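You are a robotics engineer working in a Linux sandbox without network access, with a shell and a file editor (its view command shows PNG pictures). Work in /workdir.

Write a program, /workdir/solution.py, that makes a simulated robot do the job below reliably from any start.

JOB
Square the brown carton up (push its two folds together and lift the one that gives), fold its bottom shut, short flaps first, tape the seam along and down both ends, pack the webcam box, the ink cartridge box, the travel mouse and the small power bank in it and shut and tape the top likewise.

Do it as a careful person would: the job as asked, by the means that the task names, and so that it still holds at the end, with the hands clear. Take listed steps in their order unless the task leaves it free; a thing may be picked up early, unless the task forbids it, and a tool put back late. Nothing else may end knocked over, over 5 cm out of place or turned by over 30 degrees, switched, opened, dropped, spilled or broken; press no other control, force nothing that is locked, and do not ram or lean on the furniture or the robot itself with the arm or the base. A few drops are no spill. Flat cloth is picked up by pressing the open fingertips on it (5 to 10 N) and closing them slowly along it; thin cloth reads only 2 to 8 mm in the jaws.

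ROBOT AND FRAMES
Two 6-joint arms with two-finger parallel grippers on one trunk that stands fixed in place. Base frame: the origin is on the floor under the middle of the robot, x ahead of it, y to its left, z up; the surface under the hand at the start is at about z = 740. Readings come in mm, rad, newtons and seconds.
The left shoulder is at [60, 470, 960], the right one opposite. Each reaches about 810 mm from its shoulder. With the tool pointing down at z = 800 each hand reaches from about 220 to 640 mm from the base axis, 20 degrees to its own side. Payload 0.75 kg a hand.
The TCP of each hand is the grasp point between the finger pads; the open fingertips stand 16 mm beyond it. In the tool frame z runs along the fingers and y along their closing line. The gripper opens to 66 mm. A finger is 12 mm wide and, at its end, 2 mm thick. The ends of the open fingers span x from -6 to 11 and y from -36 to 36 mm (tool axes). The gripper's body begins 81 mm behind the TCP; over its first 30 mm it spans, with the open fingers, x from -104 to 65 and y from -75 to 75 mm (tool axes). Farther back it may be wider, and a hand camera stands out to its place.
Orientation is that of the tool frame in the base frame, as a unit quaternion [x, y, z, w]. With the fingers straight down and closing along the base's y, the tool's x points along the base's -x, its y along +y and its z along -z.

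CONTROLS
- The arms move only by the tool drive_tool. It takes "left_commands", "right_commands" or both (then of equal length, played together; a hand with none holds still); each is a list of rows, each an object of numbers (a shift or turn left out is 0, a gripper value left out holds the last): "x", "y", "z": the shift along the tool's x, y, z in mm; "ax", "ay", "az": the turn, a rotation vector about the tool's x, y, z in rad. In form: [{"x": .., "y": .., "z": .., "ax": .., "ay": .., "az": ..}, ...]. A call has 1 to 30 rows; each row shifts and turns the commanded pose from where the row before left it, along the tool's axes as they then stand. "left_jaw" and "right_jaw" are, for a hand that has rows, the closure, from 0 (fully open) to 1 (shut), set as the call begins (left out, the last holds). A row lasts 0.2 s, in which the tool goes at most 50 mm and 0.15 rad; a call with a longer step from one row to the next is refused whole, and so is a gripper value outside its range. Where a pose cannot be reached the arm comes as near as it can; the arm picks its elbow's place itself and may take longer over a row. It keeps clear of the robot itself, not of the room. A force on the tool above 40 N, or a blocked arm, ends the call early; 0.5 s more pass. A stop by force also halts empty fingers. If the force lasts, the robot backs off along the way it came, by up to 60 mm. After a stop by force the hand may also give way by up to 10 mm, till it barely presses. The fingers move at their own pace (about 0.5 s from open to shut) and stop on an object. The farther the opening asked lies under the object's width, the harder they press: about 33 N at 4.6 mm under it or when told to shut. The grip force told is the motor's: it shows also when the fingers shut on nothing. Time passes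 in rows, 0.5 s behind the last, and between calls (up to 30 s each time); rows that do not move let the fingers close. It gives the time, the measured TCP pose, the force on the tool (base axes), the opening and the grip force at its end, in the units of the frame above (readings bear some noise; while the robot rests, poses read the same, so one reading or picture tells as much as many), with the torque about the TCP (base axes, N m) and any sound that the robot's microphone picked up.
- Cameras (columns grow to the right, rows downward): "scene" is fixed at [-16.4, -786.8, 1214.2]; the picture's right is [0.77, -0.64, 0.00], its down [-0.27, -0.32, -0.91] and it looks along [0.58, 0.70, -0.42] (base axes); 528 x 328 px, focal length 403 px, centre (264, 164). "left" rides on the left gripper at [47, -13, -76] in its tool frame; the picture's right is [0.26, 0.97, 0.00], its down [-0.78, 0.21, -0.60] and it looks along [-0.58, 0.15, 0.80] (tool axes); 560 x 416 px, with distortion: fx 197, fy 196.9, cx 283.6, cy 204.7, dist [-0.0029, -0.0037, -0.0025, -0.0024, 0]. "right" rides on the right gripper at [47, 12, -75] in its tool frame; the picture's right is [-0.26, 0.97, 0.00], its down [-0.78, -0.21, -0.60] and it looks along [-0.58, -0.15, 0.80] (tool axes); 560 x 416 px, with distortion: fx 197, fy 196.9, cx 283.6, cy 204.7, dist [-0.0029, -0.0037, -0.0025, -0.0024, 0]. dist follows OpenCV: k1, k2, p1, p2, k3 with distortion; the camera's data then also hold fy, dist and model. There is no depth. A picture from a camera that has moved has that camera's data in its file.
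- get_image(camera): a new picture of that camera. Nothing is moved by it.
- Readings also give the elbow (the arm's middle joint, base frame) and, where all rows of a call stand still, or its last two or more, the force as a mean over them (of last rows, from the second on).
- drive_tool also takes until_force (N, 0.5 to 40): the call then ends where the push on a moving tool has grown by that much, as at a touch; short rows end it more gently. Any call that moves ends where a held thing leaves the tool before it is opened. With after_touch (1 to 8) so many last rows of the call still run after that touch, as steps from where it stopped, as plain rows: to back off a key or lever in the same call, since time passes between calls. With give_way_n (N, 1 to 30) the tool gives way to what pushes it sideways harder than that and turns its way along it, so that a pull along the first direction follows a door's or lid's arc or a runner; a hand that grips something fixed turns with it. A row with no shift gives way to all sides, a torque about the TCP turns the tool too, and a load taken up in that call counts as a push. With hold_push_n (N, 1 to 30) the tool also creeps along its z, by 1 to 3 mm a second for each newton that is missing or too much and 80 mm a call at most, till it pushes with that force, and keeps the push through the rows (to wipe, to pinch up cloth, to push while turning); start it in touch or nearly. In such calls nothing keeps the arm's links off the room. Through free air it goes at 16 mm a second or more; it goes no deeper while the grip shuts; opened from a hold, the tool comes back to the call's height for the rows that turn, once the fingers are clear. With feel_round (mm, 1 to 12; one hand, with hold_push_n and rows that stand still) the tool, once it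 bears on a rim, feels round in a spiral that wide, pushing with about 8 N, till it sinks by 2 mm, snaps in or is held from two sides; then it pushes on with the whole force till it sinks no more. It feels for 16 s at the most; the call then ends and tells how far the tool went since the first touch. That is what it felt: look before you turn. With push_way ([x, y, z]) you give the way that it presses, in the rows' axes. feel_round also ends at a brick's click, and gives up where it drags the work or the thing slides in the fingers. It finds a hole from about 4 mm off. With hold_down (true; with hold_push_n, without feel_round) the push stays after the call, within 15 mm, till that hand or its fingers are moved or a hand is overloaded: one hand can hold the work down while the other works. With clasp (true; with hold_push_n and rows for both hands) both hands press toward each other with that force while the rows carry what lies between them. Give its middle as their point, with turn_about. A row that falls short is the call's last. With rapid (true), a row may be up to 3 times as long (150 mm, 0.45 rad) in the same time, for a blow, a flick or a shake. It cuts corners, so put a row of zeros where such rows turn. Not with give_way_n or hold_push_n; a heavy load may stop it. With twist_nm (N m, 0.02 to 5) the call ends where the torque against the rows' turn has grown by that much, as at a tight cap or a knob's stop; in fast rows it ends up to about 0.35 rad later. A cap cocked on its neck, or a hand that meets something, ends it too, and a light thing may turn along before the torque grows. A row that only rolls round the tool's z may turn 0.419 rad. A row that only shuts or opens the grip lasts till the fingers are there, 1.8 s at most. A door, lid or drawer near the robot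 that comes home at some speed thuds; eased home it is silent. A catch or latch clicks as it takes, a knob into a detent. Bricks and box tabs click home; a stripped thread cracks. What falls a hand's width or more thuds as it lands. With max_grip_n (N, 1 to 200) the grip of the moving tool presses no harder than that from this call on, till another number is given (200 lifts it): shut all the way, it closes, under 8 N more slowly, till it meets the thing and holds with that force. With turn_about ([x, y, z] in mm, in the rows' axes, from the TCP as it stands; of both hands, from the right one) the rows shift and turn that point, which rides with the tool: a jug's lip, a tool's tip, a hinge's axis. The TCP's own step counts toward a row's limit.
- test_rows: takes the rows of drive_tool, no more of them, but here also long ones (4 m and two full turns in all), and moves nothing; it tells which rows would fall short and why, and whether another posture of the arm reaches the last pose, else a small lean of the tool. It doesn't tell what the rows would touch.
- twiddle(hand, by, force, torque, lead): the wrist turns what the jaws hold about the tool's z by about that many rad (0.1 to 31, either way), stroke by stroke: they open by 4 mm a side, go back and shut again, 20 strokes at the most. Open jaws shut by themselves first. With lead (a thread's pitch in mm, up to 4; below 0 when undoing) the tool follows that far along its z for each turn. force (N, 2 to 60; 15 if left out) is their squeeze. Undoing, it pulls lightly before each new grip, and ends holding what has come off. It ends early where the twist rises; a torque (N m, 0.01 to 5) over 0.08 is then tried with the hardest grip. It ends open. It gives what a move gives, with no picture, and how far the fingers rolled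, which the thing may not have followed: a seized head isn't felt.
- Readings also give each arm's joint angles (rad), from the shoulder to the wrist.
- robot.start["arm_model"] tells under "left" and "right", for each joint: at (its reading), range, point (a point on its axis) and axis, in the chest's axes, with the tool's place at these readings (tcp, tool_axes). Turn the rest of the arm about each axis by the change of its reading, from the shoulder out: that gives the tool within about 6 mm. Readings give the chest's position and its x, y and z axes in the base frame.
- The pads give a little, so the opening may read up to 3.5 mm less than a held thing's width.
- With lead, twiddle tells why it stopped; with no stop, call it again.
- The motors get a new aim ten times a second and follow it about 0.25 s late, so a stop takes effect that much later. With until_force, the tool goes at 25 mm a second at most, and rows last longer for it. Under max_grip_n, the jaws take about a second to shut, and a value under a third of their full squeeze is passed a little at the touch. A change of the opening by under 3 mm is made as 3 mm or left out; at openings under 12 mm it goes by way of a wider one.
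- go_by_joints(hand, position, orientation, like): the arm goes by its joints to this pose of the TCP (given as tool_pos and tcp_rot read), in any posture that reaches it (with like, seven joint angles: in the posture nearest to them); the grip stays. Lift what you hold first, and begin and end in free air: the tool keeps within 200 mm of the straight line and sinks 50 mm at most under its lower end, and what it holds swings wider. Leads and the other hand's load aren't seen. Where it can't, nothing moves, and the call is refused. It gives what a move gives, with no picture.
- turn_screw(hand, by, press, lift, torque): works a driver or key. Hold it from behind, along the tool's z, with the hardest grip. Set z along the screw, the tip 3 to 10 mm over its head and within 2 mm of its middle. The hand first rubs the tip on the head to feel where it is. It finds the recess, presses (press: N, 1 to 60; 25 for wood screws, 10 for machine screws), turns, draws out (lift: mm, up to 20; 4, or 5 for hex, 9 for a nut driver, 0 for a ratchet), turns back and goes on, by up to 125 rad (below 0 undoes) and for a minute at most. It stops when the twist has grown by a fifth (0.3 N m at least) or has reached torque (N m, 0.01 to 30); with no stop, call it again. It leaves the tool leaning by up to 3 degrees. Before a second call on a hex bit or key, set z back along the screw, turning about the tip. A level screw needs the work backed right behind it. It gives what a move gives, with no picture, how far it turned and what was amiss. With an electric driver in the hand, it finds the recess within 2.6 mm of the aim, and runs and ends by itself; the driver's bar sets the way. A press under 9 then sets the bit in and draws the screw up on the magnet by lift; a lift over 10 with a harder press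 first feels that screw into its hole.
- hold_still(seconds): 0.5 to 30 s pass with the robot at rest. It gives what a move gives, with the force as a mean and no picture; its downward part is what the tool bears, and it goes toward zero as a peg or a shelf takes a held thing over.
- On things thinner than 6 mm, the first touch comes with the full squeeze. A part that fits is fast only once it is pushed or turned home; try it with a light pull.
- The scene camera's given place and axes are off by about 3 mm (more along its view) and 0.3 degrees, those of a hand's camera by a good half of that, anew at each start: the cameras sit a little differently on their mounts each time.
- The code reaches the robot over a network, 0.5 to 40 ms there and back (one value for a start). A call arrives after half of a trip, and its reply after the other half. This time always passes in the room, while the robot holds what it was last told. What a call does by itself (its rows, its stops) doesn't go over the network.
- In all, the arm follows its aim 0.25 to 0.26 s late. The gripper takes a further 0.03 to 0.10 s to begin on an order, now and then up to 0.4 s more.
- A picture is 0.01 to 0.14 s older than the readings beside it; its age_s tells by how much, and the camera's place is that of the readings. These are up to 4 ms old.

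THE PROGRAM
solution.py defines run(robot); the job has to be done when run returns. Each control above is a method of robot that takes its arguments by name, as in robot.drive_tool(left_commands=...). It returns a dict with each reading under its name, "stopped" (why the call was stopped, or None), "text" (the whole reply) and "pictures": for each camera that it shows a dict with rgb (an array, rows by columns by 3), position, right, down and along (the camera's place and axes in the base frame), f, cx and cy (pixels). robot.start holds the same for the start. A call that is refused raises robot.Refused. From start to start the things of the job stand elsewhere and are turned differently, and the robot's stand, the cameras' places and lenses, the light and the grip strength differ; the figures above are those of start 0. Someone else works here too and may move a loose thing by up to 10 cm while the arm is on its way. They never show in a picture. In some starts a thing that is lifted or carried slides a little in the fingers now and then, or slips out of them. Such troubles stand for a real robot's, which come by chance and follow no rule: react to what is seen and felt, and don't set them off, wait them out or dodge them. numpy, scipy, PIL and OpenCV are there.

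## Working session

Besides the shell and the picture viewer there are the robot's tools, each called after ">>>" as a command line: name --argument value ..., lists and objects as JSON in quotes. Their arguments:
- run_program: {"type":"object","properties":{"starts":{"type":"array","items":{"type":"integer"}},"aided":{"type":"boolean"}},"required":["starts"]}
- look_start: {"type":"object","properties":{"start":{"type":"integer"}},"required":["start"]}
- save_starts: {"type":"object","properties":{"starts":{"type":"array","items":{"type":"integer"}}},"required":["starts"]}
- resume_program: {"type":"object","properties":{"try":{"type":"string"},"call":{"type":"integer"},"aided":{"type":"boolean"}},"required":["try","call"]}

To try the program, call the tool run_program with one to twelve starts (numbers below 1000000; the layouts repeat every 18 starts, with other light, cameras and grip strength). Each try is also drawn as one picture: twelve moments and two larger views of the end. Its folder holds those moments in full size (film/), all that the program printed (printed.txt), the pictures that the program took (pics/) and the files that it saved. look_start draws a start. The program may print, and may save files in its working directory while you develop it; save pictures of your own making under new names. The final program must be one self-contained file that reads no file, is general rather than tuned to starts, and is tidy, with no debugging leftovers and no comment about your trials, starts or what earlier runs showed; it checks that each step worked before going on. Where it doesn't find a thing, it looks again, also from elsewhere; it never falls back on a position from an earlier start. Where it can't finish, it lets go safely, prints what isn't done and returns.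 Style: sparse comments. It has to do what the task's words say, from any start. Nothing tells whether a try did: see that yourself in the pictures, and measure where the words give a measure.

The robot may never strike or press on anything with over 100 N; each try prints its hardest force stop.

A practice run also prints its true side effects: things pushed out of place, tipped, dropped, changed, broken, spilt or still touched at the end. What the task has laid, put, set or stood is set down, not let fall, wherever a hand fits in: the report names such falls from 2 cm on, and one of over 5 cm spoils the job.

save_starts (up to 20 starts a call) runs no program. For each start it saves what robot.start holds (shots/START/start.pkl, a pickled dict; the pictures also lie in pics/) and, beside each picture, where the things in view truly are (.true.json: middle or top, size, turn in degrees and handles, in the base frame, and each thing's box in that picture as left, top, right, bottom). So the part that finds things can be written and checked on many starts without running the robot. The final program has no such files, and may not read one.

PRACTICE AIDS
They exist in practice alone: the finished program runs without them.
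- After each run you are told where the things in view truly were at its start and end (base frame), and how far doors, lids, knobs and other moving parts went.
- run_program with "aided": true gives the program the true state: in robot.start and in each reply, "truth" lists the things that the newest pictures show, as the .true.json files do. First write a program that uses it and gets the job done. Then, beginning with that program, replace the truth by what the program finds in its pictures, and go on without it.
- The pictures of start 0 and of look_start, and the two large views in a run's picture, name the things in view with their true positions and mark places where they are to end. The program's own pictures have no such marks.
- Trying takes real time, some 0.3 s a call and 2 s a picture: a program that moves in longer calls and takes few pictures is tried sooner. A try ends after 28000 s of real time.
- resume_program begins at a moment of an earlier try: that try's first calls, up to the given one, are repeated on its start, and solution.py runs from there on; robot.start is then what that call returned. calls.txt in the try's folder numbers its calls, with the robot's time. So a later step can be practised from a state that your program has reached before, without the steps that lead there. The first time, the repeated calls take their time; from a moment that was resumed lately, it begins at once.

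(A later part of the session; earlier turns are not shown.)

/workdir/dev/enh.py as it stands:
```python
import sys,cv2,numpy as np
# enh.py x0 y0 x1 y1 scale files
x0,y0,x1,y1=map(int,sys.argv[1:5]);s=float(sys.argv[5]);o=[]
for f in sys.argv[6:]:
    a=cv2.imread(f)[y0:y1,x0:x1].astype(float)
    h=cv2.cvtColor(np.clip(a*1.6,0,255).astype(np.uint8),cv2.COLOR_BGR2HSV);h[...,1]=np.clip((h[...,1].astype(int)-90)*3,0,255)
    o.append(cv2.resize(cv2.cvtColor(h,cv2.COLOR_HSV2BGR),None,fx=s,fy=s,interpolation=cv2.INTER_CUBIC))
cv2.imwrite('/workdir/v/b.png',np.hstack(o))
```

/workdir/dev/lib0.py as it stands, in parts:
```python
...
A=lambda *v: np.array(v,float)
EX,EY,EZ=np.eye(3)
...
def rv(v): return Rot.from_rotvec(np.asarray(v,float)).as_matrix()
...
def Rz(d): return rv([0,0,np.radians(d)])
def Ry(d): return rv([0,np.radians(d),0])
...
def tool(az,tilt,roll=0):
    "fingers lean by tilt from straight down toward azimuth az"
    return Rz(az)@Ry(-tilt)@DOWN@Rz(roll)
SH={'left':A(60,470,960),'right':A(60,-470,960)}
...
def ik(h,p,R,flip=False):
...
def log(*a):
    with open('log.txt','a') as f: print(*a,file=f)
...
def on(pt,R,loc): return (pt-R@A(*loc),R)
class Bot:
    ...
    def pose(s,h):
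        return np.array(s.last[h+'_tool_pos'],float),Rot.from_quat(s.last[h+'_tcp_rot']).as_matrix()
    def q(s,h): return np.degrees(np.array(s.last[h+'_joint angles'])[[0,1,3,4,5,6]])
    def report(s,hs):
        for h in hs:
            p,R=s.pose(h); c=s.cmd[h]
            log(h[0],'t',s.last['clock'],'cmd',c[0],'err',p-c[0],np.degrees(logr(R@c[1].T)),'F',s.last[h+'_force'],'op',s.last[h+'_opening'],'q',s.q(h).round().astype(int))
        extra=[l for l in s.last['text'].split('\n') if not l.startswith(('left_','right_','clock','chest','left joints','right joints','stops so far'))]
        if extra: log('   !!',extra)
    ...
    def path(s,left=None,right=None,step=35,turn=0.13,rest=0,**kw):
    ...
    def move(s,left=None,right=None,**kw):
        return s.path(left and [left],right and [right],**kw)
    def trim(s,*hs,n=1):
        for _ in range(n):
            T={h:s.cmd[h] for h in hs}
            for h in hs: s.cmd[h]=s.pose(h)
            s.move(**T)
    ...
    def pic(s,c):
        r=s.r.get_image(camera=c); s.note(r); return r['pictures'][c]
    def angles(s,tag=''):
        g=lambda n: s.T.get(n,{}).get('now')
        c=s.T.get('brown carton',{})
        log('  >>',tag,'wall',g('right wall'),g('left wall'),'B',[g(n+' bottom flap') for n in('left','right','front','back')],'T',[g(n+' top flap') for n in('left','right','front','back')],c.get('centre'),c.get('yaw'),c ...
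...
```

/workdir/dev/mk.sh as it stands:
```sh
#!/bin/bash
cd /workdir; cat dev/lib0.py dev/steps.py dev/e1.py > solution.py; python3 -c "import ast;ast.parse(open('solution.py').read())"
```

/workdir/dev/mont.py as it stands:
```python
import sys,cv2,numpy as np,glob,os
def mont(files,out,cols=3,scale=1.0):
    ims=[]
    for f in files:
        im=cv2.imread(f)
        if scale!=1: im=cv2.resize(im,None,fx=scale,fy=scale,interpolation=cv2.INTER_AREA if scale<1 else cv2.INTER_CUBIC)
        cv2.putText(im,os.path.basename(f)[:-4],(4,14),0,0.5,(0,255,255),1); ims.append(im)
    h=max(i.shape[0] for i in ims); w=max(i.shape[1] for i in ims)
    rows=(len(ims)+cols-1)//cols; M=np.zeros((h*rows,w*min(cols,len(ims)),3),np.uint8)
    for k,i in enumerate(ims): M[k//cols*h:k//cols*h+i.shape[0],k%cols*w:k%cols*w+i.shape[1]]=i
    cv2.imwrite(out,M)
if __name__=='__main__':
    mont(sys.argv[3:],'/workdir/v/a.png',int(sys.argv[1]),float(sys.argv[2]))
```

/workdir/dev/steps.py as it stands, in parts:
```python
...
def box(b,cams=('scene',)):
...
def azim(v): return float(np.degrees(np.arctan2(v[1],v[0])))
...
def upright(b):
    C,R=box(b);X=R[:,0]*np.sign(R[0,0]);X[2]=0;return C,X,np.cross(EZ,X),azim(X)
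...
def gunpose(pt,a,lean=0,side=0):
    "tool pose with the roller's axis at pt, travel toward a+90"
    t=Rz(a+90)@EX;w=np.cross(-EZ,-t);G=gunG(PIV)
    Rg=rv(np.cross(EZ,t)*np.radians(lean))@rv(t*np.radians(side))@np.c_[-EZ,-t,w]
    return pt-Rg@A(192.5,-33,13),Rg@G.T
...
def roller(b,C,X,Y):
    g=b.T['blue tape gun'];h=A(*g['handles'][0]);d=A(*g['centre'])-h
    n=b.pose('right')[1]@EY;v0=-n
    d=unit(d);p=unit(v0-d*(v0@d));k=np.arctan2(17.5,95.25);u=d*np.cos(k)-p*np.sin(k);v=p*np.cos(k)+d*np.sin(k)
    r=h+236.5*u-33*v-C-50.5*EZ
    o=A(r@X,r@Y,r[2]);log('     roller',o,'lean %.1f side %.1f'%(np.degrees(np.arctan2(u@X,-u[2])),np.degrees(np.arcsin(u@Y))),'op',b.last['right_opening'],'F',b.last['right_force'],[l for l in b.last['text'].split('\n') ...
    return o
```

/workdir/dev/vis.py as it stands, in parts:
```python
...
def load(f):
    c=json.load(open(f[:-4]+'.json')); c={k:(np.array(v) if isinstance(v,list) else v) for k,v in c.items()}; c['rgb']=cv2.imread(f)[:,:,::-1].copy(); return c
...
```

View /workdir/v/b.png

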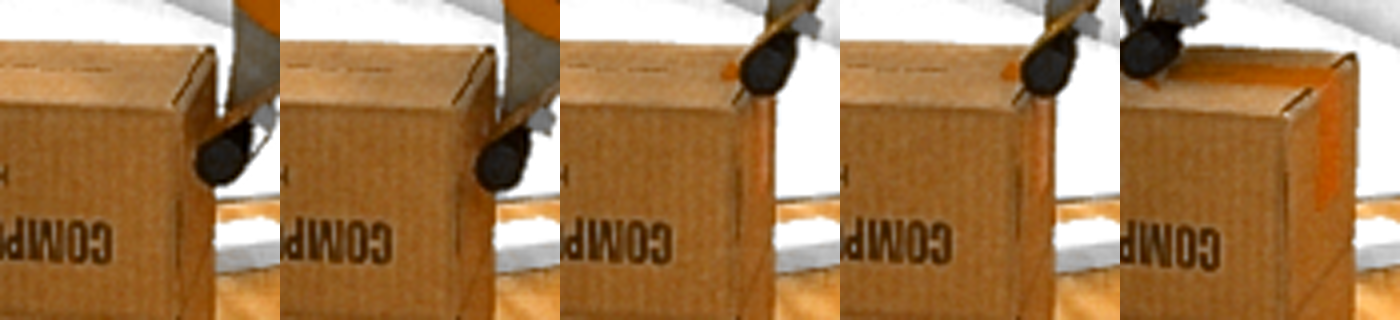

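```bash
cd /workdir; cat >> dev/lib0.py <<'E'
def chain(h,q):
    "joint axes, points and tool pose for joint angles in degrees"
    s=-1 if h=='left' else 1
    R=Rz(s*q[0]);p=SH[h];ax=[s*EZ,R@EY];pt=[p,p]
    u=q[1]+np.degrees(.196);p=p+R@Ry(u)@A(0,0,305.9);ax.append(R@EY);pt.append(p)
    R=R@Ry(q[1]+q[2]);p=p+R@A(0,0,300);ax.append(s*R@EZ)
    R=R@Rz(s*q[3]);ax.append(R@EY);R=R@Ry(q[4]);ax.append(s*R@EZ);R=R@Rz(s*q[5]);pt+=[p]*3
    return np.array(ax),np.array(pt),p+200*R[:,2],R
def jac(h,q,at=None):
    ax,pt,p,R=chain(h,q);return np.r_[np.cross(ax,(p if at is None else at)-pt).T/1000,ax.T]
E
cat > dev/fitk.py <<'E'
exec(open('/workdir/dev/lib0.py').read())
import glob
np.set_printoptions(precision=2)
D=[]
for f in sorted(glob.glob('/workdir/runs/*/rec.txt')):
    n=int(f.split('/')[-2][:3])
    for l in open(f):
        h,cp,cR,p,quat,q,F,M,rest=json.loads(l);q=np.degrees(np.array(q)[[0,1,3,4,5,6]])
        qc=ik(h,A(*cp),np.array(cR));qm=ik(h,A(*p),Rot.from_quat(quat).as_matrix())
        if qc is None or qm is None or qm[4]<20 or np.abs(qm-q).max()>2: continue
        tau=jac(h,q).T@A(*F,*M);D.append((n,h=='left',rest,*q,*((qm-qc+180)%360-180),*tau,*(qm-q)))
D=np.array(D);print(len(D),'ik-q',D[:,21:27].mean(0),D[:,21:27].std(0))
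for j in range(6):
    out=[]
    for n in np.unique(D[:,0]):
      for hh in (0,1):
        d=D[(D[:,0]==n)&(D[:,1]==hh)]
        if len(d)>12:
            x=np.radians(d[:,9+j]);y=d[:,15+j];k=np.polyfit(x,y,1);out.append('%d%s:%.0f/%.2f(%.2f)'%(n,'RL'[hh],k[0],k[1],np.std(y-np.polyval(k,x))))
    print(j,' '.join(out))
E
python3 dev/fitk.py
```

```text
760 ik-q [-0.01 -0.04  0.03  0.02  0.    0.02] [0.04 0.05 0.06 0.1  0.08 0.11]
0 22R:60/0.24(0.56) 22L:40/0.20(0.50) 24R:70/0.18(0.55) 24L:57/0.19(0.44) 30L:30/-0.16(0.67) 34R:29/0.14(0.34) 34L:76/0.81(0.64) 35R:73/-0.26(0.72) 36R:49/-0.32(0.41) 39R:62/-1.34(1.04)
1 22R:123/0.29(1.55) 22L:89/0.96(1.10) 24R:171/2.12(0.52) 24L:235/1.65(1.88) 30L:40/0.75(2.13) 34R:124/2.31(1.11) 34L:104/1.00(2.00) 35R:176/0.29(1.46) 36R:113/-1.53(1.74) 39R:85/3.81(1.97)
2 22R:123/1.33(2.10) 22L:155/2.22(1.39) 24R:198/-1.81(0.89) 24L:290/3.08(1.30) 30L:25/-0.89(2.71) 34R:247/-1.77(1.09) 34L:152/1.20(2.29) 35R:233/-1.32(0.86) 36R:239/-0.01(1.42) 39R:157/-2.71(2.24)
3 22R:45/-0.38(0.71) 22L:-3/-0.15(0.25) 24R:84/-1.97(0.65) 24L:21/0.86(0.42) 30L:-6/0.22(0.56) 34R:17/-0.29(0.19) 34L:29/-0.31(0.42) 35R:50/-0.34(0.44) 36R:2/-0.08(0.29) 39R:-31/-1.13(0.75)
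4 22R:36/-0.37(1.12) 22L:38/-0.50(1.13) 24R:120/0.68(0.81) 24L:22/0.36(1.34) 30L:2/0.43(1.67) 34R:114/0.75(1.18) 34L:40/0.74(1.97) 35R:136/-0.22(1.02) 36R:148/0.04(1.18) 39R:2/-0.81(2.03)
5 22R:2/-0.00(0.07) 22L:4/-0.09(0.06) 24R:2/-0.01(0.06) 24L:1/-0.02(0.06) 30L:1/0.04(0.08) 34R:0/-0.01(0.08) 34L:2/-0.03(0.09) 35R:10/0.09(0.13) 36R:3/0.01(0.07) 39R:9/-0.07(0.15)
```

```bash
cd /workdir
cat > dev/e1.py <<'E'
def run(robot):
    b=Bot(robot);b.quiet=True
    C,X,Y,yaw=upright(b);a=yaw+90
    P=lambda x,z,lean=0: gunpose(C+x*X+(50.5+z)*EZ,a,lean)
    def go(x,z,lean=0,step=10):
        b.move(right=P(x,z,lean),step=step,rest=1);b.pic('scene');log('cmd',x,z,lean);roller(b,C,X,Y);return 'rip' in b.last['text']
    go(160,-40,0,25);go(75,-40);go(75,10);go(72,22);go(78,-6,4);go(25,-8,4)
    p,R=b.pose('left');RL=tool(yaw-70,35,-90);q=C+30*X+52*Y+50.5*EZ
    b.path(left=[(p+50*EZ-20*X,R),on(q+60*EZ+60*Y-90*X,RL,TIP)],left_jaw=1);box(b)
    go(-60,-8,8,15);go(-100,-8,20,15)
    b.path(left=[on(q+50*EZ,RL,TIP),on(q+15*EZ,RL,TIP)],rest=1);b.trim('left');b.move(left=on(q-18*EZ+5*Y,RL,TIP),step=10,rest=1);b.report(['left']);box(b);b.angles()
    go(-125,-8,30);go(-130,-15,50);go(-85,-15,55);go(-85,-60,55);b.pic('left');box(b);b.angles()
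    go(-140,-60,50,20);go(-180,-60,40,20);go(-180,0,20,20);b.pic('left');box(b)
    b.move(right=P(-150,80,0));b.move(right=(A(400,-400,1080),tool(10,30)))
    b.path(left=[on(q+60*EZ,RL,TIP),(C-210*X+60*Y+130*EZ,tool(yaw-15,50))],left_jaw=0);b.pic('left');b.pic('scene')
E
dev/mk.sh
cat > dev/gl.sh <<'E'
cd /workdir/runs; d=$(ls -d [0-9]* | sort -n | tail -1); cat $d/log.txt | cut -c1-150 | paste -sd' ' | sed 's/ cmd \([-0-9]\)/\ncmd \1/g; s/  */ /g'
E
chmod +x dev/gl.sh
```

```text
(no output)
```

>>> resume_program --try "037_start17" --call 166 --aided true

```text
start 17: the program ran to its end; ended at 306 s after 46 calls; force stops 0; side effects: spares gun is still touched; picture: runs/040_start17/film.png
truly, at the start (base frame, mm): brown carton middle [430.0, -156.0, 742.0], turned -78.0 degrees; webcam box middle [330.0, 61.0, 765.0], turned -174.0 degrees; brown carton inside top [386.0, -165.0, 818.0], turned -78.0 degrees; ink cartridge box middle [507.0, 255.0, 764.0], turned 125.0 degrees; travel mouse middle [452.0, 78.0, 756.0], turned -115.0 degrees; small power bank middle [588.0, 127.0, 751.0], turned 7.0 degrees; brown carton left wall middle [422.0, -122.0, 748.0], turned to 2.0 degrees (shut 90.0, open 0.0); brown carton left bottom flap middle [339.0, -139.0, 748.0], turned to 0.0 degrees (shut 90.0, open 0.0); brown carton back bottom flap middle [374.0, -321.0, 751.0], turned to 0.0 degrees (shut 90.0, open 0.0); brown carton front bottom flap middle [343.0, -175.0, 742.0], turned to 0.0 degrees (shut 90.0, open 0.0); brown carton back wall middle [461.0, -303.0, 751.0], turned to 178.0 degrees (shut 90.0, open 0.0); brown carton left top flap middle [505.0, -104.0, 748.0], turned to 0.0 degrees (shut 90.0, open 0.0);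 brown carton right bottom flap middle [385.0, -355.0, 744.0], turned to -0.0 degrees (shut 90.0, open 0.0); brown carton right wall middle [468.0, -337.0, 744.0], turned to 2.0 degrees (shut 90.0, open 0.0); brown carton front top flap middle [517.0, -138.0, 742.0], turned to 0.0 degrees (shut 90.0, open 0.0); brown carton back top flap middle [548.0, -284.0, 751.0], turned to 0.0 degrees (shut 90.0, open 0.0)
truly, at the end (base frame, mm): brown carton middle [348.0, -102.0, 866.0], turned -32.0 degrees; webcam box middle [324.0, 394.0, 765.0], turned 180.0 degrees; brown carton inside top [389.0, -37.0, 911.0], turned -32.0 degrees; ink cartridge box middle [507.0, 255.0, 764.0], turned 125.0 degrees; small power bank middle [588.0, 127.0, 751.0], turned 7.0 degrees; blue tape gun middle [377.0, -419.0, 1035.0], turned 174.0 degrees; brown carton left wall middle [294.0, 24.0, 866.0], turned to 90.5 degrees (shut 90.0, open 0.0); brown carton left bottom flap middle [326.0, 3.0, 913.0], turned to 90.0 degrees (shut 90.0, open 0.0); brown carton back bottom flap middle [408.0, -3.0, 917.0], turned to 90.3 degrees (shut 90.0, open 0.0); brown carton left top flap middle [294.0, 24.0, 782.0], turned to -0.0 degrees (shut 90.0, open 0.0); brown carton front bottom flap middle [368.0, -69.0, 917.0], turned to 90.3 degrees (shut 90.0, open 0.0); brown carton back wall middle [429.0, 29.0, 866.0], turned to 89.5 degrees (shut 90.0, open 0.0); brown carton right bottom flap middle [450.0, -76.0, 913.0], turned to 90.0 degrees (shut 90.0, open 0.0); brown carton back top flap middle [428.0, 29.0, 778.0], turned to 1.2 degrees (shut 90.0, open 0.0); brown carton front top flap middle [348.0, -102.0, 778.0], turned to -0.3 degrees (shut 90.0, open 0.0); brown carton right wall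 middle [483.0, -96.0, 866.0], turned to 90.5 degrees (shut 90.0, open 0.0)
truly, parts that move: brown carton left wall turns from 90 (shut) to 0 (open) degrees: 2 at the start, 2 to 90.6 on the way, 90.5 at the end; brown carton left bottom flap turns from 90 (shut) to 0 (open) degrees: 0 at the start, 0 to 90 on the way, 90 at the end; brown carton back bottom flap turns from 90 (shut) to 0 (open) degrees: 0 at the start, 0 to 90.3 on the way, 90.3 at the end; brown carton front bottom flap turns from 90 (shut) to 0 (open) degrees: 0 at the start, 0 to 90.3 on the way, 90.3 at the end; brown carton back wall turns from 90 (shut) to 0 (open) degrees: 178 at the start, 89.4 to 178 on the way, 89.5 at the end; brown carton left top flap turns from 90 (shut) to 0 (open) degrees: 0 at the start, 0 to 0 on the way, -0 at the end; brown carton right bottom flap turns from 90 (shut) to 0 (open) degrees: -0 at the start, -0 to 90 on the way, 90 at the end; brown carton right wall turns from 90 (shut) to 0 (open) degrees: 2 at the start, 2 to 90.6 on the way, 90.5 at the end
```

```bash
cd /workdir; dev/gl.sh; cd runs/040_start17/pics; python3 /workdir/dev/mont.py 4 0.66 $(ls *.png | sort -n | tail -12)
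```

```text
 box [382.7 -49.9 866.5] X [ 87.1 -49.1 0. ] Z [ -0.1 -0.1 -100. ] n 7 res 1.7
cmd 160 -40 0 roller [162.2 0.1 -45.3] lean 1.6 side -0.3 op 21.9 F [19.1, 9.0, 0.4] []
cmd 75 -40 0 roller [128.1 -3.7 -43.3] lean 11.5 side 0.3 op 23.2 F [19.3, 5.3, -2.0] ['heard: rip']
cmd 75 10 0 roller [126. -8.9 1.6] lean 11.3 side -0.5 op 23.2 F [5.4, -2.2, -7.4] ['heard: rip']
cmd 72 22 0 roller [74.1 -2.2 15.2] lean 2.7 side 0.2 op 21.9 F [-3.4, -4.0, -11.1] ['heard: rip']
cmd 78 -6 4 roller [77.1 -1. 12.4] lean 5.6 side -0.1 op 21.9 F [9.2, 7.0, 8.4] ['heard: rip']
cmd 25 -8 4 roller [34.4 -1.7 12.3] lean 7.1 side 0.0 op 21.9 F [8.9, 6.1, 8.3] ['heard: rip'] box [386. -40.4 866.5] X [ 84.8 -52.9 0. ] Z [ -0.1 -0.1 -100. ] n 7 res 1.6
cmd -60 -8 8 roller [-53.4 -2.5 11.6] lean 11.3 side -0.6 op 21.9 F [6.2, 8.1, 7.9] ['heard: rip, snap, rip']
cmd -100 -8 20 roller [-93.9 -7.9 12.1] lean 23.6 side -0.6 op 21.9 F [-0.6, -10.1, -2.2] [] l t 284.6 cmd [441.3 -6.4 912.1] err [ -5.5 -11.5 23.5] [-2.1 -0.9 -0.5] F [0.4, 0.7, 28.1] op 0.0 q [43 41 58 34 62 21] !! ['heard: rip'] box [386. -57.1 866.1] X [ 83.2 -55.4 -0. ] Z [ 0.1 0.2 -100. ] n 7 res 1.3 >> wall 90.5 90.5 B [90.0, 90.0, 90.3, 90.3] T [-0.0, -0.0, 7.6, None] [344.0, -122.0, 866.0] -34.0 90
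cmd -125 -8 30 roller [-126.1 -15.1 1.7] lean 32.9 side -2.1 op 21.9 F [0.6, -13.6, -7.6] []
cmd -130 -15 50 roller [-132.7 -10.9 -3.9] lean 52.6 side -1.7 op 21.9 F [1.3, -10.2, -4.9] []
cmd -85 -15 55 roller [-116. -15.1 -22.6] lean 52.6 side -3.3 op 22.7 F [-4.4, 16.5, -5.5] []
cmd -85 -60 55 roller [-114.9 -10.8 -55.2] lean 51.4 side -2.5 op 22.7 F [-2.8, 2.9, 0.7] [] box [388.5 -58.6 866.1] X [ 83.6 -54.9 -0.1] Z [ 0. 0.1 -100. ] n 6 res 1.1 >> wall 90.5 None B [None, 90.0, 90.3, 90.3] T [-0.0, -0.0, 6.5, None] [347.0, -123.0, 866.0] -34.0 90
cmd -140 -60 50 roller [-156.3 -16.1 -59.6] lean 47.2 side -3.6 op 22.7 F [2.8, -14.8, -4.4] []
cmd -180 -60 40 roller [-195.4 -21.3 -73.3] lean 38.8 side -4.6 op 22.7 F [-0.6, -0.1, -11.0] ['heard: snap']
cmd -180 0 20 roller [-192.8 -12.7 -9.9] lean 19.4 side -1.9 op 22.7 F [-1.1, 6.3, -6.6] [] box [388.5 -58.6 866.1] X [ 83.6 -54.9 -0.1] Z [ 0. 0.1 -100. ] n 6 res 1.1
```

View /workdir/v/a.png

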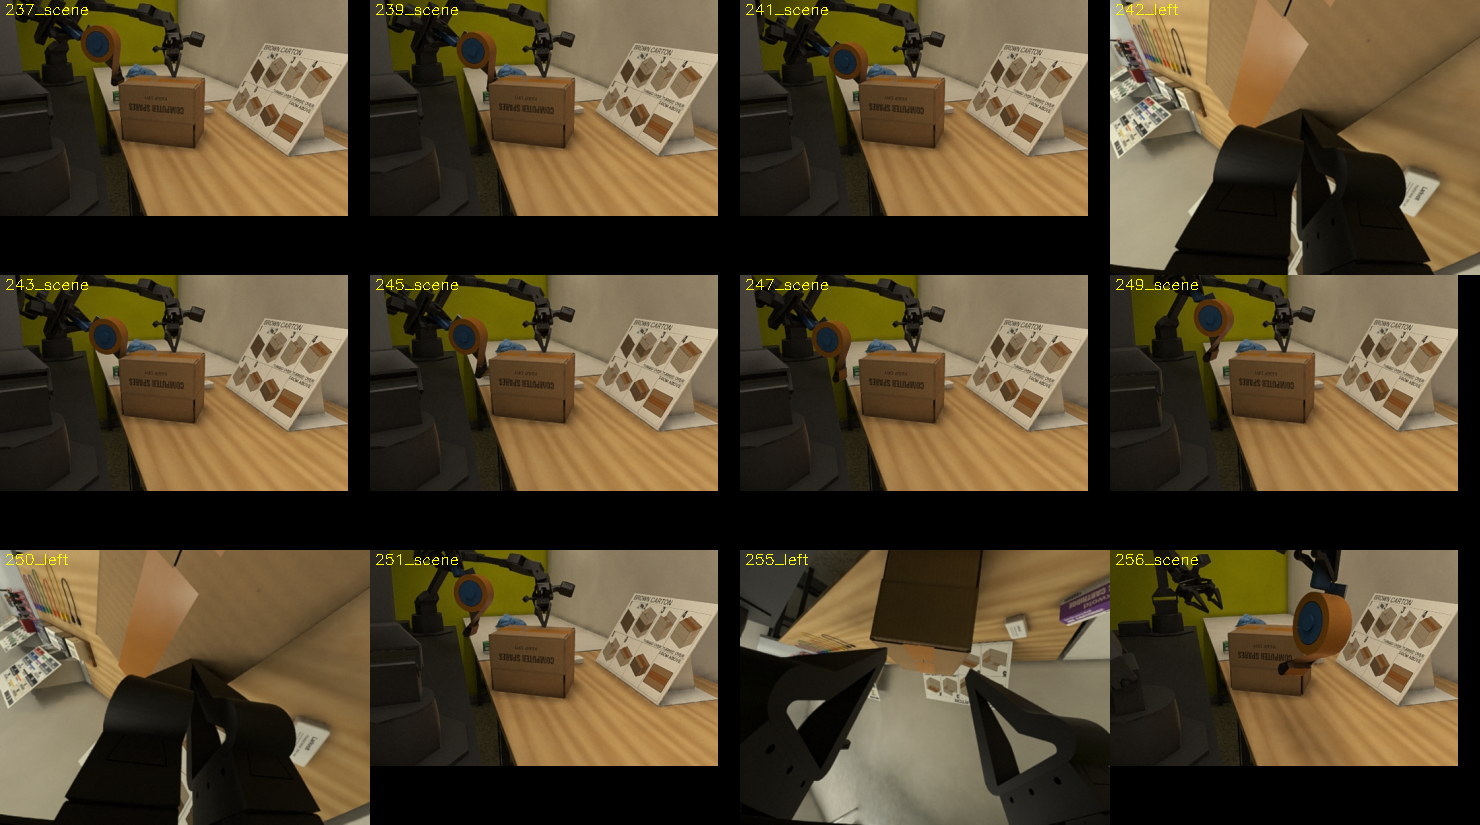

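```bash
cd /workdir; python3 - <<'E'
import cv2,numpy as np
a=cv2.imread('runs/040_start17/pics/255_left.png').astype(float)
b=cv2.resize(np.clip(a[40:220,170:370]*1.7,0,255).astype(np.uint8),None,fx=4,fy=4,interpolation=cv2.INTER_CUBIC)[::-1,::-1]
a=cv2.imread('runs/040_start17/pics/256_scene.png').astype(float)
a=cv2.imread('runs/040_start17/pics/251_scene.png').astype(float)
c=cv2.resize(np.clip(a[90:190,170:320]*1.5,0,255).astype(np.uint8),(700,720),interpolation=cv2.INTER_CUBIC)
cv2.imwrite('v/b.png',np.hstack([b,c]))
E
```

```text
(no output)
```

View /workdir/v/b.png

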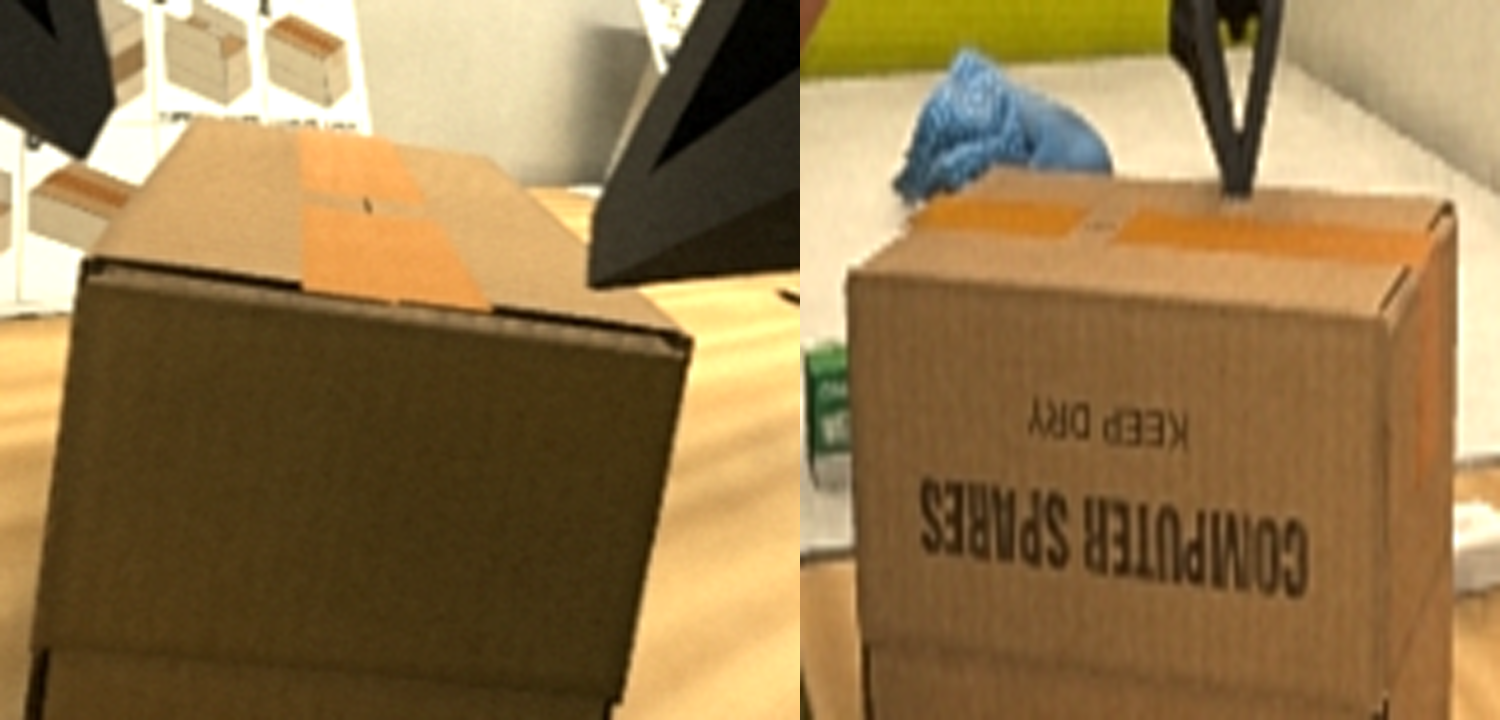

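```bash
cd /workdir/runs/040_start17/pics; ls | grep png | tr '\n' ' '; python3 /workdir/dev/enh.py 165 95 315 150 4.5 $(ls *scene.png | sort -n | sed -n '7p;9p'); cp /workdir/v/b.png /workdir/v/b1.png;  python3 /workdir/dev/enh.py 165 95 315 150 4.5 $(ls *scene.png | sort -n | sed -n '10p;11p'); cp /workdir/v/b.png /workdir/v/b2.png; cd ../../039_start17/pics; python3 /workdir/dev/enh.py 165 95 315 150 4.5 235_scene.png 237_scene.png;  cp /workdir/v/b.png /workdir/v/b3.png; python3 /workdir/dev/enh.py 165 95 315 150 4.5 239_scene.png 241_scene.png; cd /workdir/v; python3 -c "
import cv2,numpy as np
cv2.imwrite('b.png',np.vstack([cv2.imread(f) for f in ('b1.png','b2.png','b3.png','b.png')]))"
```

```text
210_scene.png 211_scene.png 213_scene.png 215_scene.png 217_scene.png 219_scene.png 221_scene.png 223_scene.png 225_scene.png 227_scene.png 229_scene.png 233_scene.png 235_scene.png 237_scene.png 239_scene.png 241_scene.png 242_left.png 243_scene.png 245_scene.png 247_scene.png 249_scene.png 250_left.png 251_scene.png 255_left.png 256_scene.png 
```

View /workdir/v/b.png

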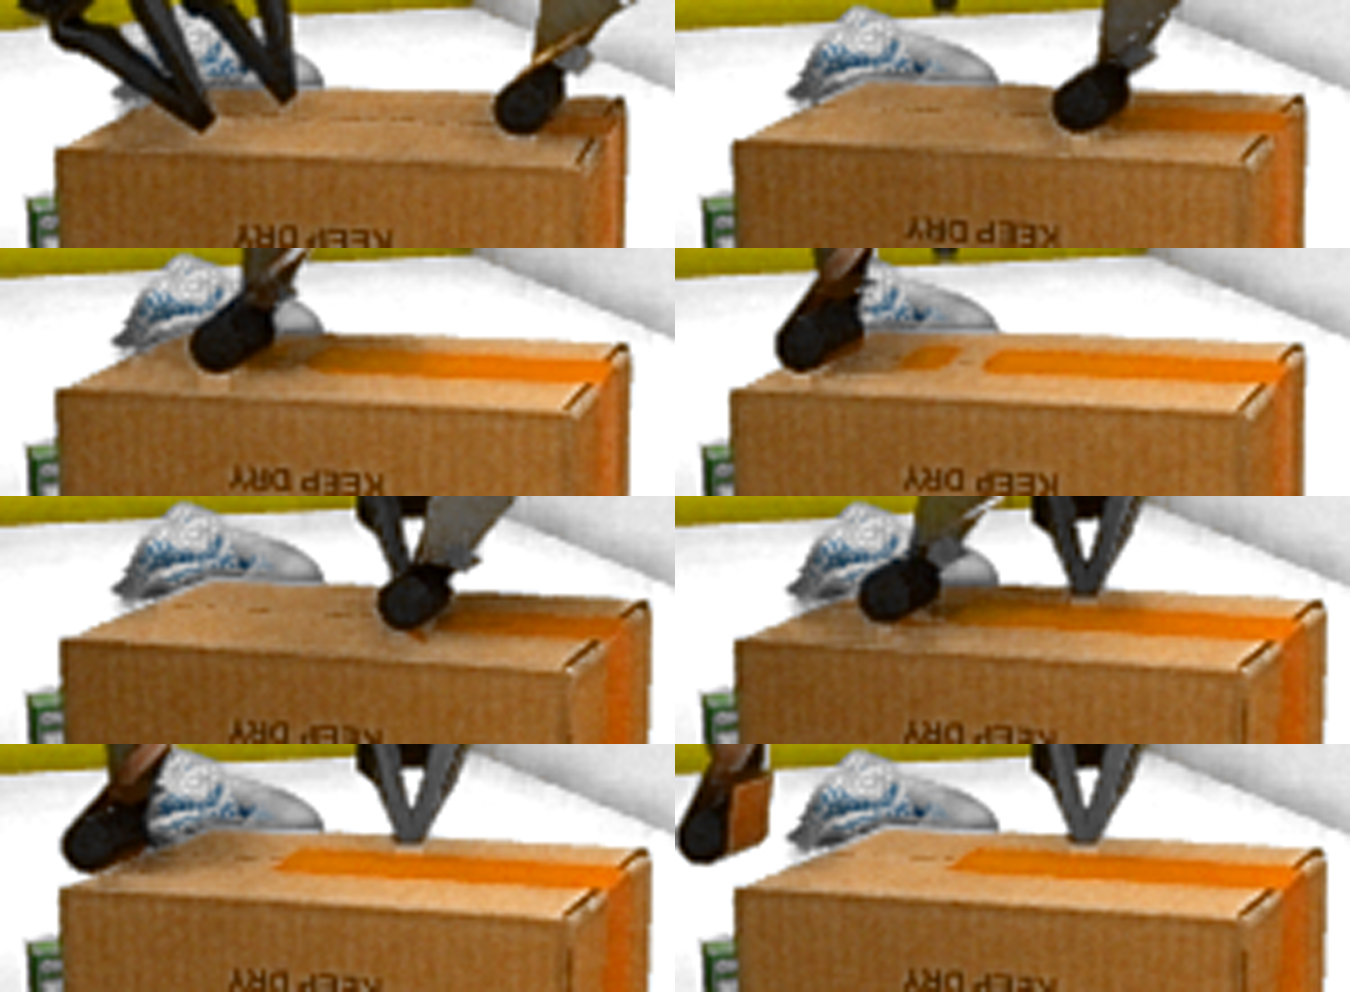

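```bash
cd /workdir
python3 - <<'E'
import json,glob
f=sorted(glob.glob('/workdir/shots/3/pics/*left*.json'));print(f)
for g in f: print(open(g).read()[:1300]);print()
E
cat dev/vis.py
```

```text
['/workdir/shots/3/pics/000_left.json', '/workdir/shots/3/pics/000_left.true.json']
{"position": [359.2, 568.4, 1044.9], "right": [-0.2585, 0.966, -0.0006], "down": [0.7899, 0.2117, 0.5755], "along": [0.5561, 0.1483, -0.8178], "f": 197.0, "cx": 283.6, "cy": 204.7, "fy": 196.9, "dist": [-0.0029, -0.0037, -0.0025, -0.0024, 0], "model": "radial", "age_s": 0.066}

{"time_s": 0.0, "things": [{"name": "webcam box", "centre": [380.0, -76.0, 765.0], "size": [85.0, 52.0, 50.0], "yaw": 39.0, "tilt": 0, "foot_top_z": [740.0, 790.0]}, {"name": "brown carton inside", "top": [402.0, -325.0, 818.0], "size": [208.0, 138.0], "yaw": -68.0}, {"name": "ink cartridge box", "centre": [496.0, 39.0, 764.0], "size": [90.0, 36.0, 48.0], "yaw": 60.0, "tilt": 0, "foot_top_z": [740.0, 788.0]}, {"name": "travel mouse", "centre": [546.0, -101.0, 756.0], "size": [55.0, 94.0, 33.0], "yaw": -38.0, "tilt": 0, "foot_top_z": [740.0, 773.0]}, {"name": "small power bank", "centre": [367.0, 50.0, 751.0], "size": [98.0, 44.0, 23.0], "yaw": -72.0, "tilt": 0, "foot_top_z": [740.0, 763.0]}, {"name": "brown carton left bottom flap", "centre": [351.0, -308.0, 748.0], "handles": [[333.0, -341.0, 749.0]], "moves": "turns", "axis": [0.37, -0.93, 0.03], "pivot": [387.0, -294.0, 748.0], "now": 0.0, "shut_open": [90.0, 0.0]}, {"name": "brown carton front bottom flap", "centre": [361.0, -342.0, 742.0], "handles": [[320.0, -320.0, 742.0]], "moves": "turns", "axis": [-0.37, 0.93, 0.0], "pivot": [396.0, -328.0, 742.0], "now": 0.0, "shut_open": [90.0, 0.0]}, {"name": "brown carton left wall", "centre": [430.0, -276.0, 748.0], "moves":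 "turns", "axis": [-0.93, -0.37, 0.0], "pivot": [458.0, -3

import numpy as np,cv2,json
def load(f):
    c=json.load(open(f[:-4]+'.json')); c={k:(np.array(v) if isinstance(v,list) else v) for k,v in c.items()}; c['rgb']=cv2.imread(f)[:,:,::-1].copy(); return c
def proj(c,P):
    d=np.asarray(P,float)-c['position']; z=d@c['along']; x=d@c['right']/z; y=d@c['down']/z
    if 'dist' in c:
        k1,k2,p1,p2,k3=c['dist']; r=x*x+y*y; k=1+k1*r+k2*r*r+k3*r**3
        x,y=x*k+2*p1*x*y+p2*(r+2*x*x),y*k+p1*(r+2*y*y)+2*p2*x*y
    return np.stack([c['cx']+c['f']*x,c['cy']+c.get('fy',c['f'])*y],-1)
def rect(c,o,u,v,ur,vr,s=2,grid=20,gamma=1):
    U,V=np.meshgrid(np.arange(ur[0],ur[1],1/s),np.arange(vr[0],vr[1],1/s))
    px=proj(c,o+U[...,None]*u+V[...,None]*v).astype(np.float32)
    im=cv2.remap(c['rgb'][:,:,::-1],px[...,0],px[...,1],cv2.INTER_CUBIC)
    im=(255*(im/255.)**gamma).astype(np.uint8)
    if grid:
        ov=im.copy()
        for a in range(-(-ur[0]//grid)*grid,ur[1],grid):
            x=int((a-ur[0])*s); cv2.line(ov,(x,0),(x,im.shape[0]),(0,255,255) if a else (0,0,255),1); cv2.putText(im,str(a),(x+1,10),0,0.35,(0,0,255),1);cv2.putText(ov,str(a),(x+1,10),0,0.35,(0,0,255),1)
        for a in range(-(-vr[0]//grid)*grid,vr[1],grid):
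            y=int((a-vr[0])*s); cv2.line(ov,(0,y),(im.shape[1],y),(0,255,255) if a else (0,0,255),1); cv2.putText(im,str(a),(1,y-1),0,0.35,(0,0,255),1);cv2.putText(ov,str(a),(1,y-1),0,0.35,(0,0,255),1)
        im=cv2.addWeighted(im,0.7,ov,0.3,0)
    return im
```

```bash
cd /workdir; cat > dev/e1.py <<'E'
def run(robot):
    b=Bot(robot);b.quiet=True;g=np.random.default_rng(int(abs(robot.start['left_tool_pos'][0])*10));D=[]
    def rnd(h):
        s=1 if h=='left' else -1
        while 1:
            p=A(g.uniform(300,520),g.uniform(60,330) if s>0 else g.uniform(-480,-160),g.uniform(900,1060))
            az=azim(p-SH[h]);R=tool(az+g.uniform(-60,60),g.uniform(0,50),g.choice([0,0,-90,90])+g.uniform(-25,25));q=ik(h,p,R)
            if q is not None and q[1]<55 and 45<q[2]<135 and 25<q[4]<110 and abs(q[5])<140 and abs(q[3])<100: return p,R
    for i in range(16):
        L,R=rnd('left'),rnd('right')
        b.move(left=L,right=R,rest=2,left_jaw=i%2,right_jaw=i%2)
        D.append((dict(b.cmd),{k:v for k,v in b.last.items() if k!='pictures'},b.pic('left'),b.pic('right')))
        for j in range(2):
            d=lambda T:(T[0]+g.normal(0,15,3),rv(g.normal(0,.05,3))@T[1])
            b.move(left=d(L),right=d(R),rest=2);D.append((dict(b.cmd),{k:v for k,v in b.last.items() if k!='pictures'},None,None))
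    pickle.dump((robot.start,D,b.T),open('cal.pkl','wb'))
E
dev/mk.sh
```

```text
(no output)
```

>>> run_program --starts '[17,3]' --aided true

```text
start 17: the program ran to its end; ended at 100 s after 81 calls; force stops 0; side effects: none; picture: runs/041_start17/film.png
truly, at the start (base frame, mm): brown carton middle [430.0, -156.0, 742.0], turned -78.0 degrees; webcam box middle [330.0, 61.0, 765.0], turned -174.0 degrees; brown carton inside top [386.0, -165.0, 818.0], turned -78.0 degrees; ink cartridge box middle [507.0, 255.0, 764.0], turned 125.0 degrees; travel mouse middle [452.0, 78.0, 756.0], turned -115.0 degrees; small power bank middle [588.0, 127.0, 751.0], turned 7.0 degrees; brown carton left wall middle [422.0, -122.0, 748.0], turned to 2.0 degrees (shut 90.0, open 0.0); brown carton left bottom flap middle [339.0, -139.0, 748.0], turned to 0.0 degrees (shut 90.0, open 0.0); brown carton back bottom flap middle [374.0, -321.0, 751.0], turned to 0.0 degrees (shut 90.0, open 0.0); brown carton front bottom flap middle [343.0, -175.0, 742.0], turned to 0.0 degrees (shut 90.0, open 0.0); brown carton back wall middle [461.0, -303.0, 751.0], turned to 178.0 degrees (shut 90.0, open 0.0); brown carton left top flap middle [505.0, -104.0, 748.0], turned to 0.0 degrees (shut 90.0, open 0.0); brown carton right bottom flap middle [385.0, -355.0, 744.0], turned to -0.0 degrees (shut 90.0, open 0.0); brown carton right wall middle [468.0, -337.0, 744.0], turned to 2.0 degrees (shut 90.0, open 0.0); brown carton front top flap middle [517.0, -138.0, 742.0], turned to 0.0 degrees (shut 90.0, open 0.0); brown carton back top flap middle [548.0, -284.0, 751.0], turned to 0.0 degrees (shut 90.0, open 0.0)
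truly, at the end (base frame, mm): brown carton middle [430.0, -156.0, 742.0], turned -78.0 degrees; webcam box middle [330.0, 61.0, 765.0], turned -174.0 degrees; brown carton inside top [386.0, -165.0, 818.0], turned -78.0 degrees; ink cartridge box middle [507.0, 255.0, 764.0], turned 125.0 degrees; travel mouse middle [452.0, 78.0, 756.0], turned -115.0 degrees; small power bank middle [588.0, 127.0, 751.0], turned 7.0 degrees; brown carton right bottom flap middle [385.0, -355.0, 744.0], turned to -0.0 degrees (shut 90.0, open 0.0); brown carton back bottom flap middle [374.0, -321.0, 751.0], turned to 0.0 degrees (shut 90.0, open 0.0); brown carton right wall middle [468.0, -337.0, 744.0], turned to 2.0 degrees (shut 90.0, open 0.0); brown carton back wall middle [461.0, -303.0, 751.0], turned to 178.0 degrees (shut 90.0, open 0.0); blue tape gun middle [550.0, -538.0, 769.0], turned -10.0 degrees; brown carton right top flap middle [551.0, -319.0, 744.0], turned to -0.0 degrees (shut 90.0, open 0.0); brown carton back top flap middle [548.0, -284.0, 751.0], turned to 0.0 degrees (shut 90.0, open 0.0); folded red t-shirt middle [470.0, 570.0, 771.0], turned -89.0 degrees; folded cream t-shirt middle [473.0, 575.0, 750.0], turned -91.0 degrees; brown carton front bottom flap middle [343.0, -175.0, 742.0], turned to 0.0 degrees (shut 90.0, open 0.0)
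truly, parts that move: brown carton left wall turns from 90 (shut) to 0 (open) degrees: 2 at the start, 2 to 2 on the way, 2 at the end; brown carton left bottom flap turns from 90 (shut) to 0 (open) degrees: 0 at the start, 0 to 0 on the way, 0 at the end; brown carton back bottom flap turns from 90 (shut) to 0 (open) degrees: 0 at the start, 0 to 0 on the way, 0 at the end; brown carton front bottom flap turns from 90 (shut) to 0 (open) degrees: 0 at the start, 0 to 0 on the way, 0 at the end; brown carton back wall turns from 90 (shut) to 0 (open) degrees: 178 at the start, 178 to 178 on the way, 178 at the end; brown carton left top flap turns from 90 (shut) to 0 (open) degrees: 0 at the start, 0 to 0 on the way, 0 at the end; brown carton right bottom flap turns from 90 (shut) to 0 (open) degrees: -0 at the start, -0 to -0 on the way, -0 at the end; brown carton right wall turns from 90 (shut) to 0 (open) degrees: 2 at the start, 2 to 2 on the way, 2 at the end

start 3: the program ran to its end; ended at 99 s after 80 calls; force stops 0; side effects: none; picture: runs/041_start3/film.png
truly, at the start (base frame, mm): webcam box middle [380.0, -76.0, 765.0], turned 39.0 degrees; brown carton inside top [402.0, -325.0, 818.0], turned -68.0 degrees; ink cartridge box middle [496.0, 39.0, 764.0], turned 60.0 degrees; travel mouse middle [546.0, -101.0, 756.0], turned -38.0 degrees; small power bank middle [367.0, 50.0, 751.0], turned -72.0 degrees; brown carton left bottom flap middle [351.0, -308.0, 748.0], turned to 0.0 degrees (shut 90.0, open 0.0); brown carton front bottom flap middle [361.0, -342.0, 742.0], turned to 0.0 degrees (shut 90.0, open 0.0); brown carton left wall middle [430.0, -276.0, 748.0], turned to 2.0 degrees (shut 90.0, open 0.0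); brown carton back bottom flap middle [416.0, -481.0, 751.0], turned to 0.0 degrees (shut 90.0, open 0.0); folded red t-shirt middle [520.0, 420.0, 771.0], turned -89.0 degrees; brown carton back wall middle [499.0, -448.0, 751.0], turned to 178.0 degrees (shut 90.0, open 0.0); folded cream t-shirt middle [523.0, 424.0, 750.0], turned -91.0 degrees; brown carton right bottom flap middle [433.0, -512.0, 744.0], turned to -0.0 degrees (shut 90.0, open 0.0); brown carton left top flap middle [509.0, -245.0, 748.0], turned to 0.0 degrees (shut 90.0, open 0.0); brown carton front top flap middle [526.0, -276.0, 742.0], turned to 0.0 degrees (shut 90.0, open 0.0); brown carton right wall middle [512.0, -481.0, 744.0], turned to 2.0 degrees (shut 90.0, open 0.0)
truly, at the end (base frame, mm): webcam box middle [380.0, -76.0, 765.0], turned 39.0 degrees; brown carton inside top [402.0, -325.0, 818.0], turned -68.0 degrees; ink cartridge box middle [496.0, 39.0, 764.0], turned 60.0 degrees; travel mouse middle [546.0, -101.0, 756.0], turned -38.0 degrees; small power bank middle [367.0, 50.0, 751.0], turned -72.0 degrees; brown carton left wall middle [430.0, -276.0, 748.0], turned to 2.0 degrees (shut 90.0, open 0.0); brown carton left bottom flap middle [351.0, -308.0, 748.0], turned to 0.0 degrees (shut 90.0, open 0.0); brown carton front bottom flap middle [361.0, -342.0, 742.0], turned to 0.0 degrees (shut 90.0, open 0.0); brown carton left top flap middle [509.0, -245.0, 748.0], turned to 0.0 degrees (shut 90.0, open 0.0); folded red t-shirt middle [520.0, 420.0, 771.0], turned -89.0 degrees; brown carton front top flap middle [526.0, -276.0, 742.0], turned to 0.0 degrees (shut 90.0, open 0.0); folded cream t-shirt middle [523.0, 424.0, 750.0], turned -91.0 degrees;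 brown carton back wall middle [499.0, -448.0, 751.0], turned to 178.0 degrees (shut 90.0, open 0.0); brown carton back bottom flap middle [416.0, -481.0, 751.0], turned to 0.0 degrees (shut 90.0, open 0.0); brown carton back top flap middle [581.0, -416.0, 751.0], turned to 0.0 degrees (shut 90.0, open 0.0); brown carton right wall middle [512.0, -481.0, 744.0], turned to 2.0 degrees (shut 90.0, open 0.0)
truly, parts that move: brown carton left bottom flap turns from 90 (shut) to 0 (open) degrees: 0 at the start, 0 to 0 on the way, 0 at the end; brown carton front bottom flap turns from 90 (shut) to 0 (open) degrees: 0 at the start, 0 to 0 on the way, 0 at the end; brown carton left wall turns from 90 (shut) to 0 (open) degrees: 2 at the start, 2 to 2 on the way, 2 at the end; brown carton back bottom flap turns from 90 (shut) to 0 (open) degrees: 0 at the start, 0 to 0 on the way, 0 at the end; brown carton back wall turns from 90 (shut) to 0 (open) degrees: 178 at the start, 178 to 178 on the way, 178 at the end; brown carton right bottom flap turns from 90 (shut) to 0 (open) degrees: -0 at the start, -0 to -0 on the way, -0 at the end; brown carton left top flap turns from 90 (shut) to 0 (open) degrees: 0 at the start, 0 to 0 on the way, 0 at the end; brown carton front top flap turns from 90 (shut) to 0 (open) degrees: 0 at the start, 0 to 0 on the way, 0 at the end
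```

```bash
cd /workdir; ls -la runs/04[12]*/cal.pkl; cat runs/04[12]*/log.txt | cut -c1-200 | head; ls -l --time-style=full-iso runs/04[12]*/pics/00[01]*png runs/04[12]*/film.png | cut -c30-
```

```text
-rw-r--r-- 1 agent agent 24573893 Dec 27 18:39 runs/041_start17/cal.pkl
-rw-r--r-- 1 agent agent 24569906 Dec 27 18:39 runs/041_start3/cal.pkl
   LIMIT left [ 41.2   1.9 106.5  -6.7  45.8 178. ]
   LIMIT left [ 42.3   2.4 105.3  -7.6  46.4 186.7]
   LIMIT left [ 43.3   2.9 104.   -8.6  47.  195.3]
   LIMIT left [ 44.3   3.5 102.7  -9.6  47.7 204. ]
   LIMIT left [ 45.3   4.1 101.3 -10.7  48.5 212.6]
   LIMIT left [ 46.3   4.8  99.7 -11.6  49.5 221.1]
   LIMIT left [ 47.3   5.6  98.1 -12.6  50.5 229.6]
   LIMIT left [ 48.2   6.4  96.4 -13.5  51.7 238. ]
   LIMIT left [ 49.1   7.3  94.6 -14.3  52.9 246.3]
   LIMIT left [ 50.    8.2  92.6 -15.1  54.3 254.5]
888 1970-01-01 00:00:00.000000000 +0000 runs/041_start17/film.png
894 1970-01-01 00:00:00.000000000 +0000 runs/041_start17/pics/000_left.png
460 1970-01-01 00:00:00.000000000 +0000 runs/041_start17/pics/000_right.png
118 1970-01-01 00:00:00.000000000 +0000 runs/041_start17/pics/000_scene.png
341 1970-01-01 00:00:00.000000000 +0000 runs/041_start3/film.png
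924 1970-01-01 00:00:00.000000000 +0000 runs/041_start3/pics/000_left.png
062 1970-01-01 00:00:00.000000000 +0000 runs/041_start3/pics/000_right.png
654 1970-01-01 00:00:00.000000000 +0000 runs/041_start3/pics/000_scene.png
```

```bash
cd /workdir
cat > dev/fitk.py <<'E'
exec(open('/workdir/dev/lib0.py').read())
import matplotlib; matplotlib.use('Agg'); import matplotlib.pyplot as plt
np.set_printoptions(precision=2)
fig,axs=plt.subplots(3,6,figsize=(17,8.5))
for st,mk in ((17,'o'),(3,'x')):
  _,D,T=pickle.load(open(f'/workdir/runs/041_start{st}/cal.pkl','rb'))
  for h,col in (('left','r'),('right','b')):
    E=[];prev=None
    for cmd,r,_,_ in D:
        q=np.degrees(np.array(r[h+'_joint angles'])[[0,1,3,4,5,6]]);qc=ik(h,*cmd[h]);qm=ik(h,A(*r[h+'_tool_pos']),Rot.from_quat(r[h+'_tcp_rot']).as_matrix())
        ax,pt,p,R=chain(h,q);g=np.cross(ax,p-90*R[:,2]-pt)[:,2]/1000
        if prev is not None and np.abs(qm-q).max()<1 and np.abs(qm-qc).max()<6:
            E.append((qm-qc,qc-prev,jac(h,q).T@A(*r[h+'_force'],*r[h+'_moment']),g))
        prev=qm
    E=np.array(E)
    for j in range(6):
        axs[0,j].plot(np.clip(E[:,1,j],-8,8),E[:,0,j],col+mk,ms=3);axs[1,j].plot(E[:,0,j],E[:,2,j],col+mk,ms=3);axs[2,j].scatter(E[:,3,j],E[:,0,j],c=np.sign(E[:,1,j]),s=8,cmap='bwr',marker=mk)
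for a in axs.flat: a.grid()
plt.tight_layout();plt.savefig('/workdir/v/b.png',dpi=90)
E
python3 dev/fitk.py
```

```text
Traceback (most recent call last):
  File "/workdir/dev/fitk.py", line 2, in <module>
    import matplotlib; matplotlib.use('Agg'); import matplotlib.pyplot as plt
    ^^^^^^^^^^^^^^^^^
ModuleNotFoundError: No module named 'matplotlib'
```

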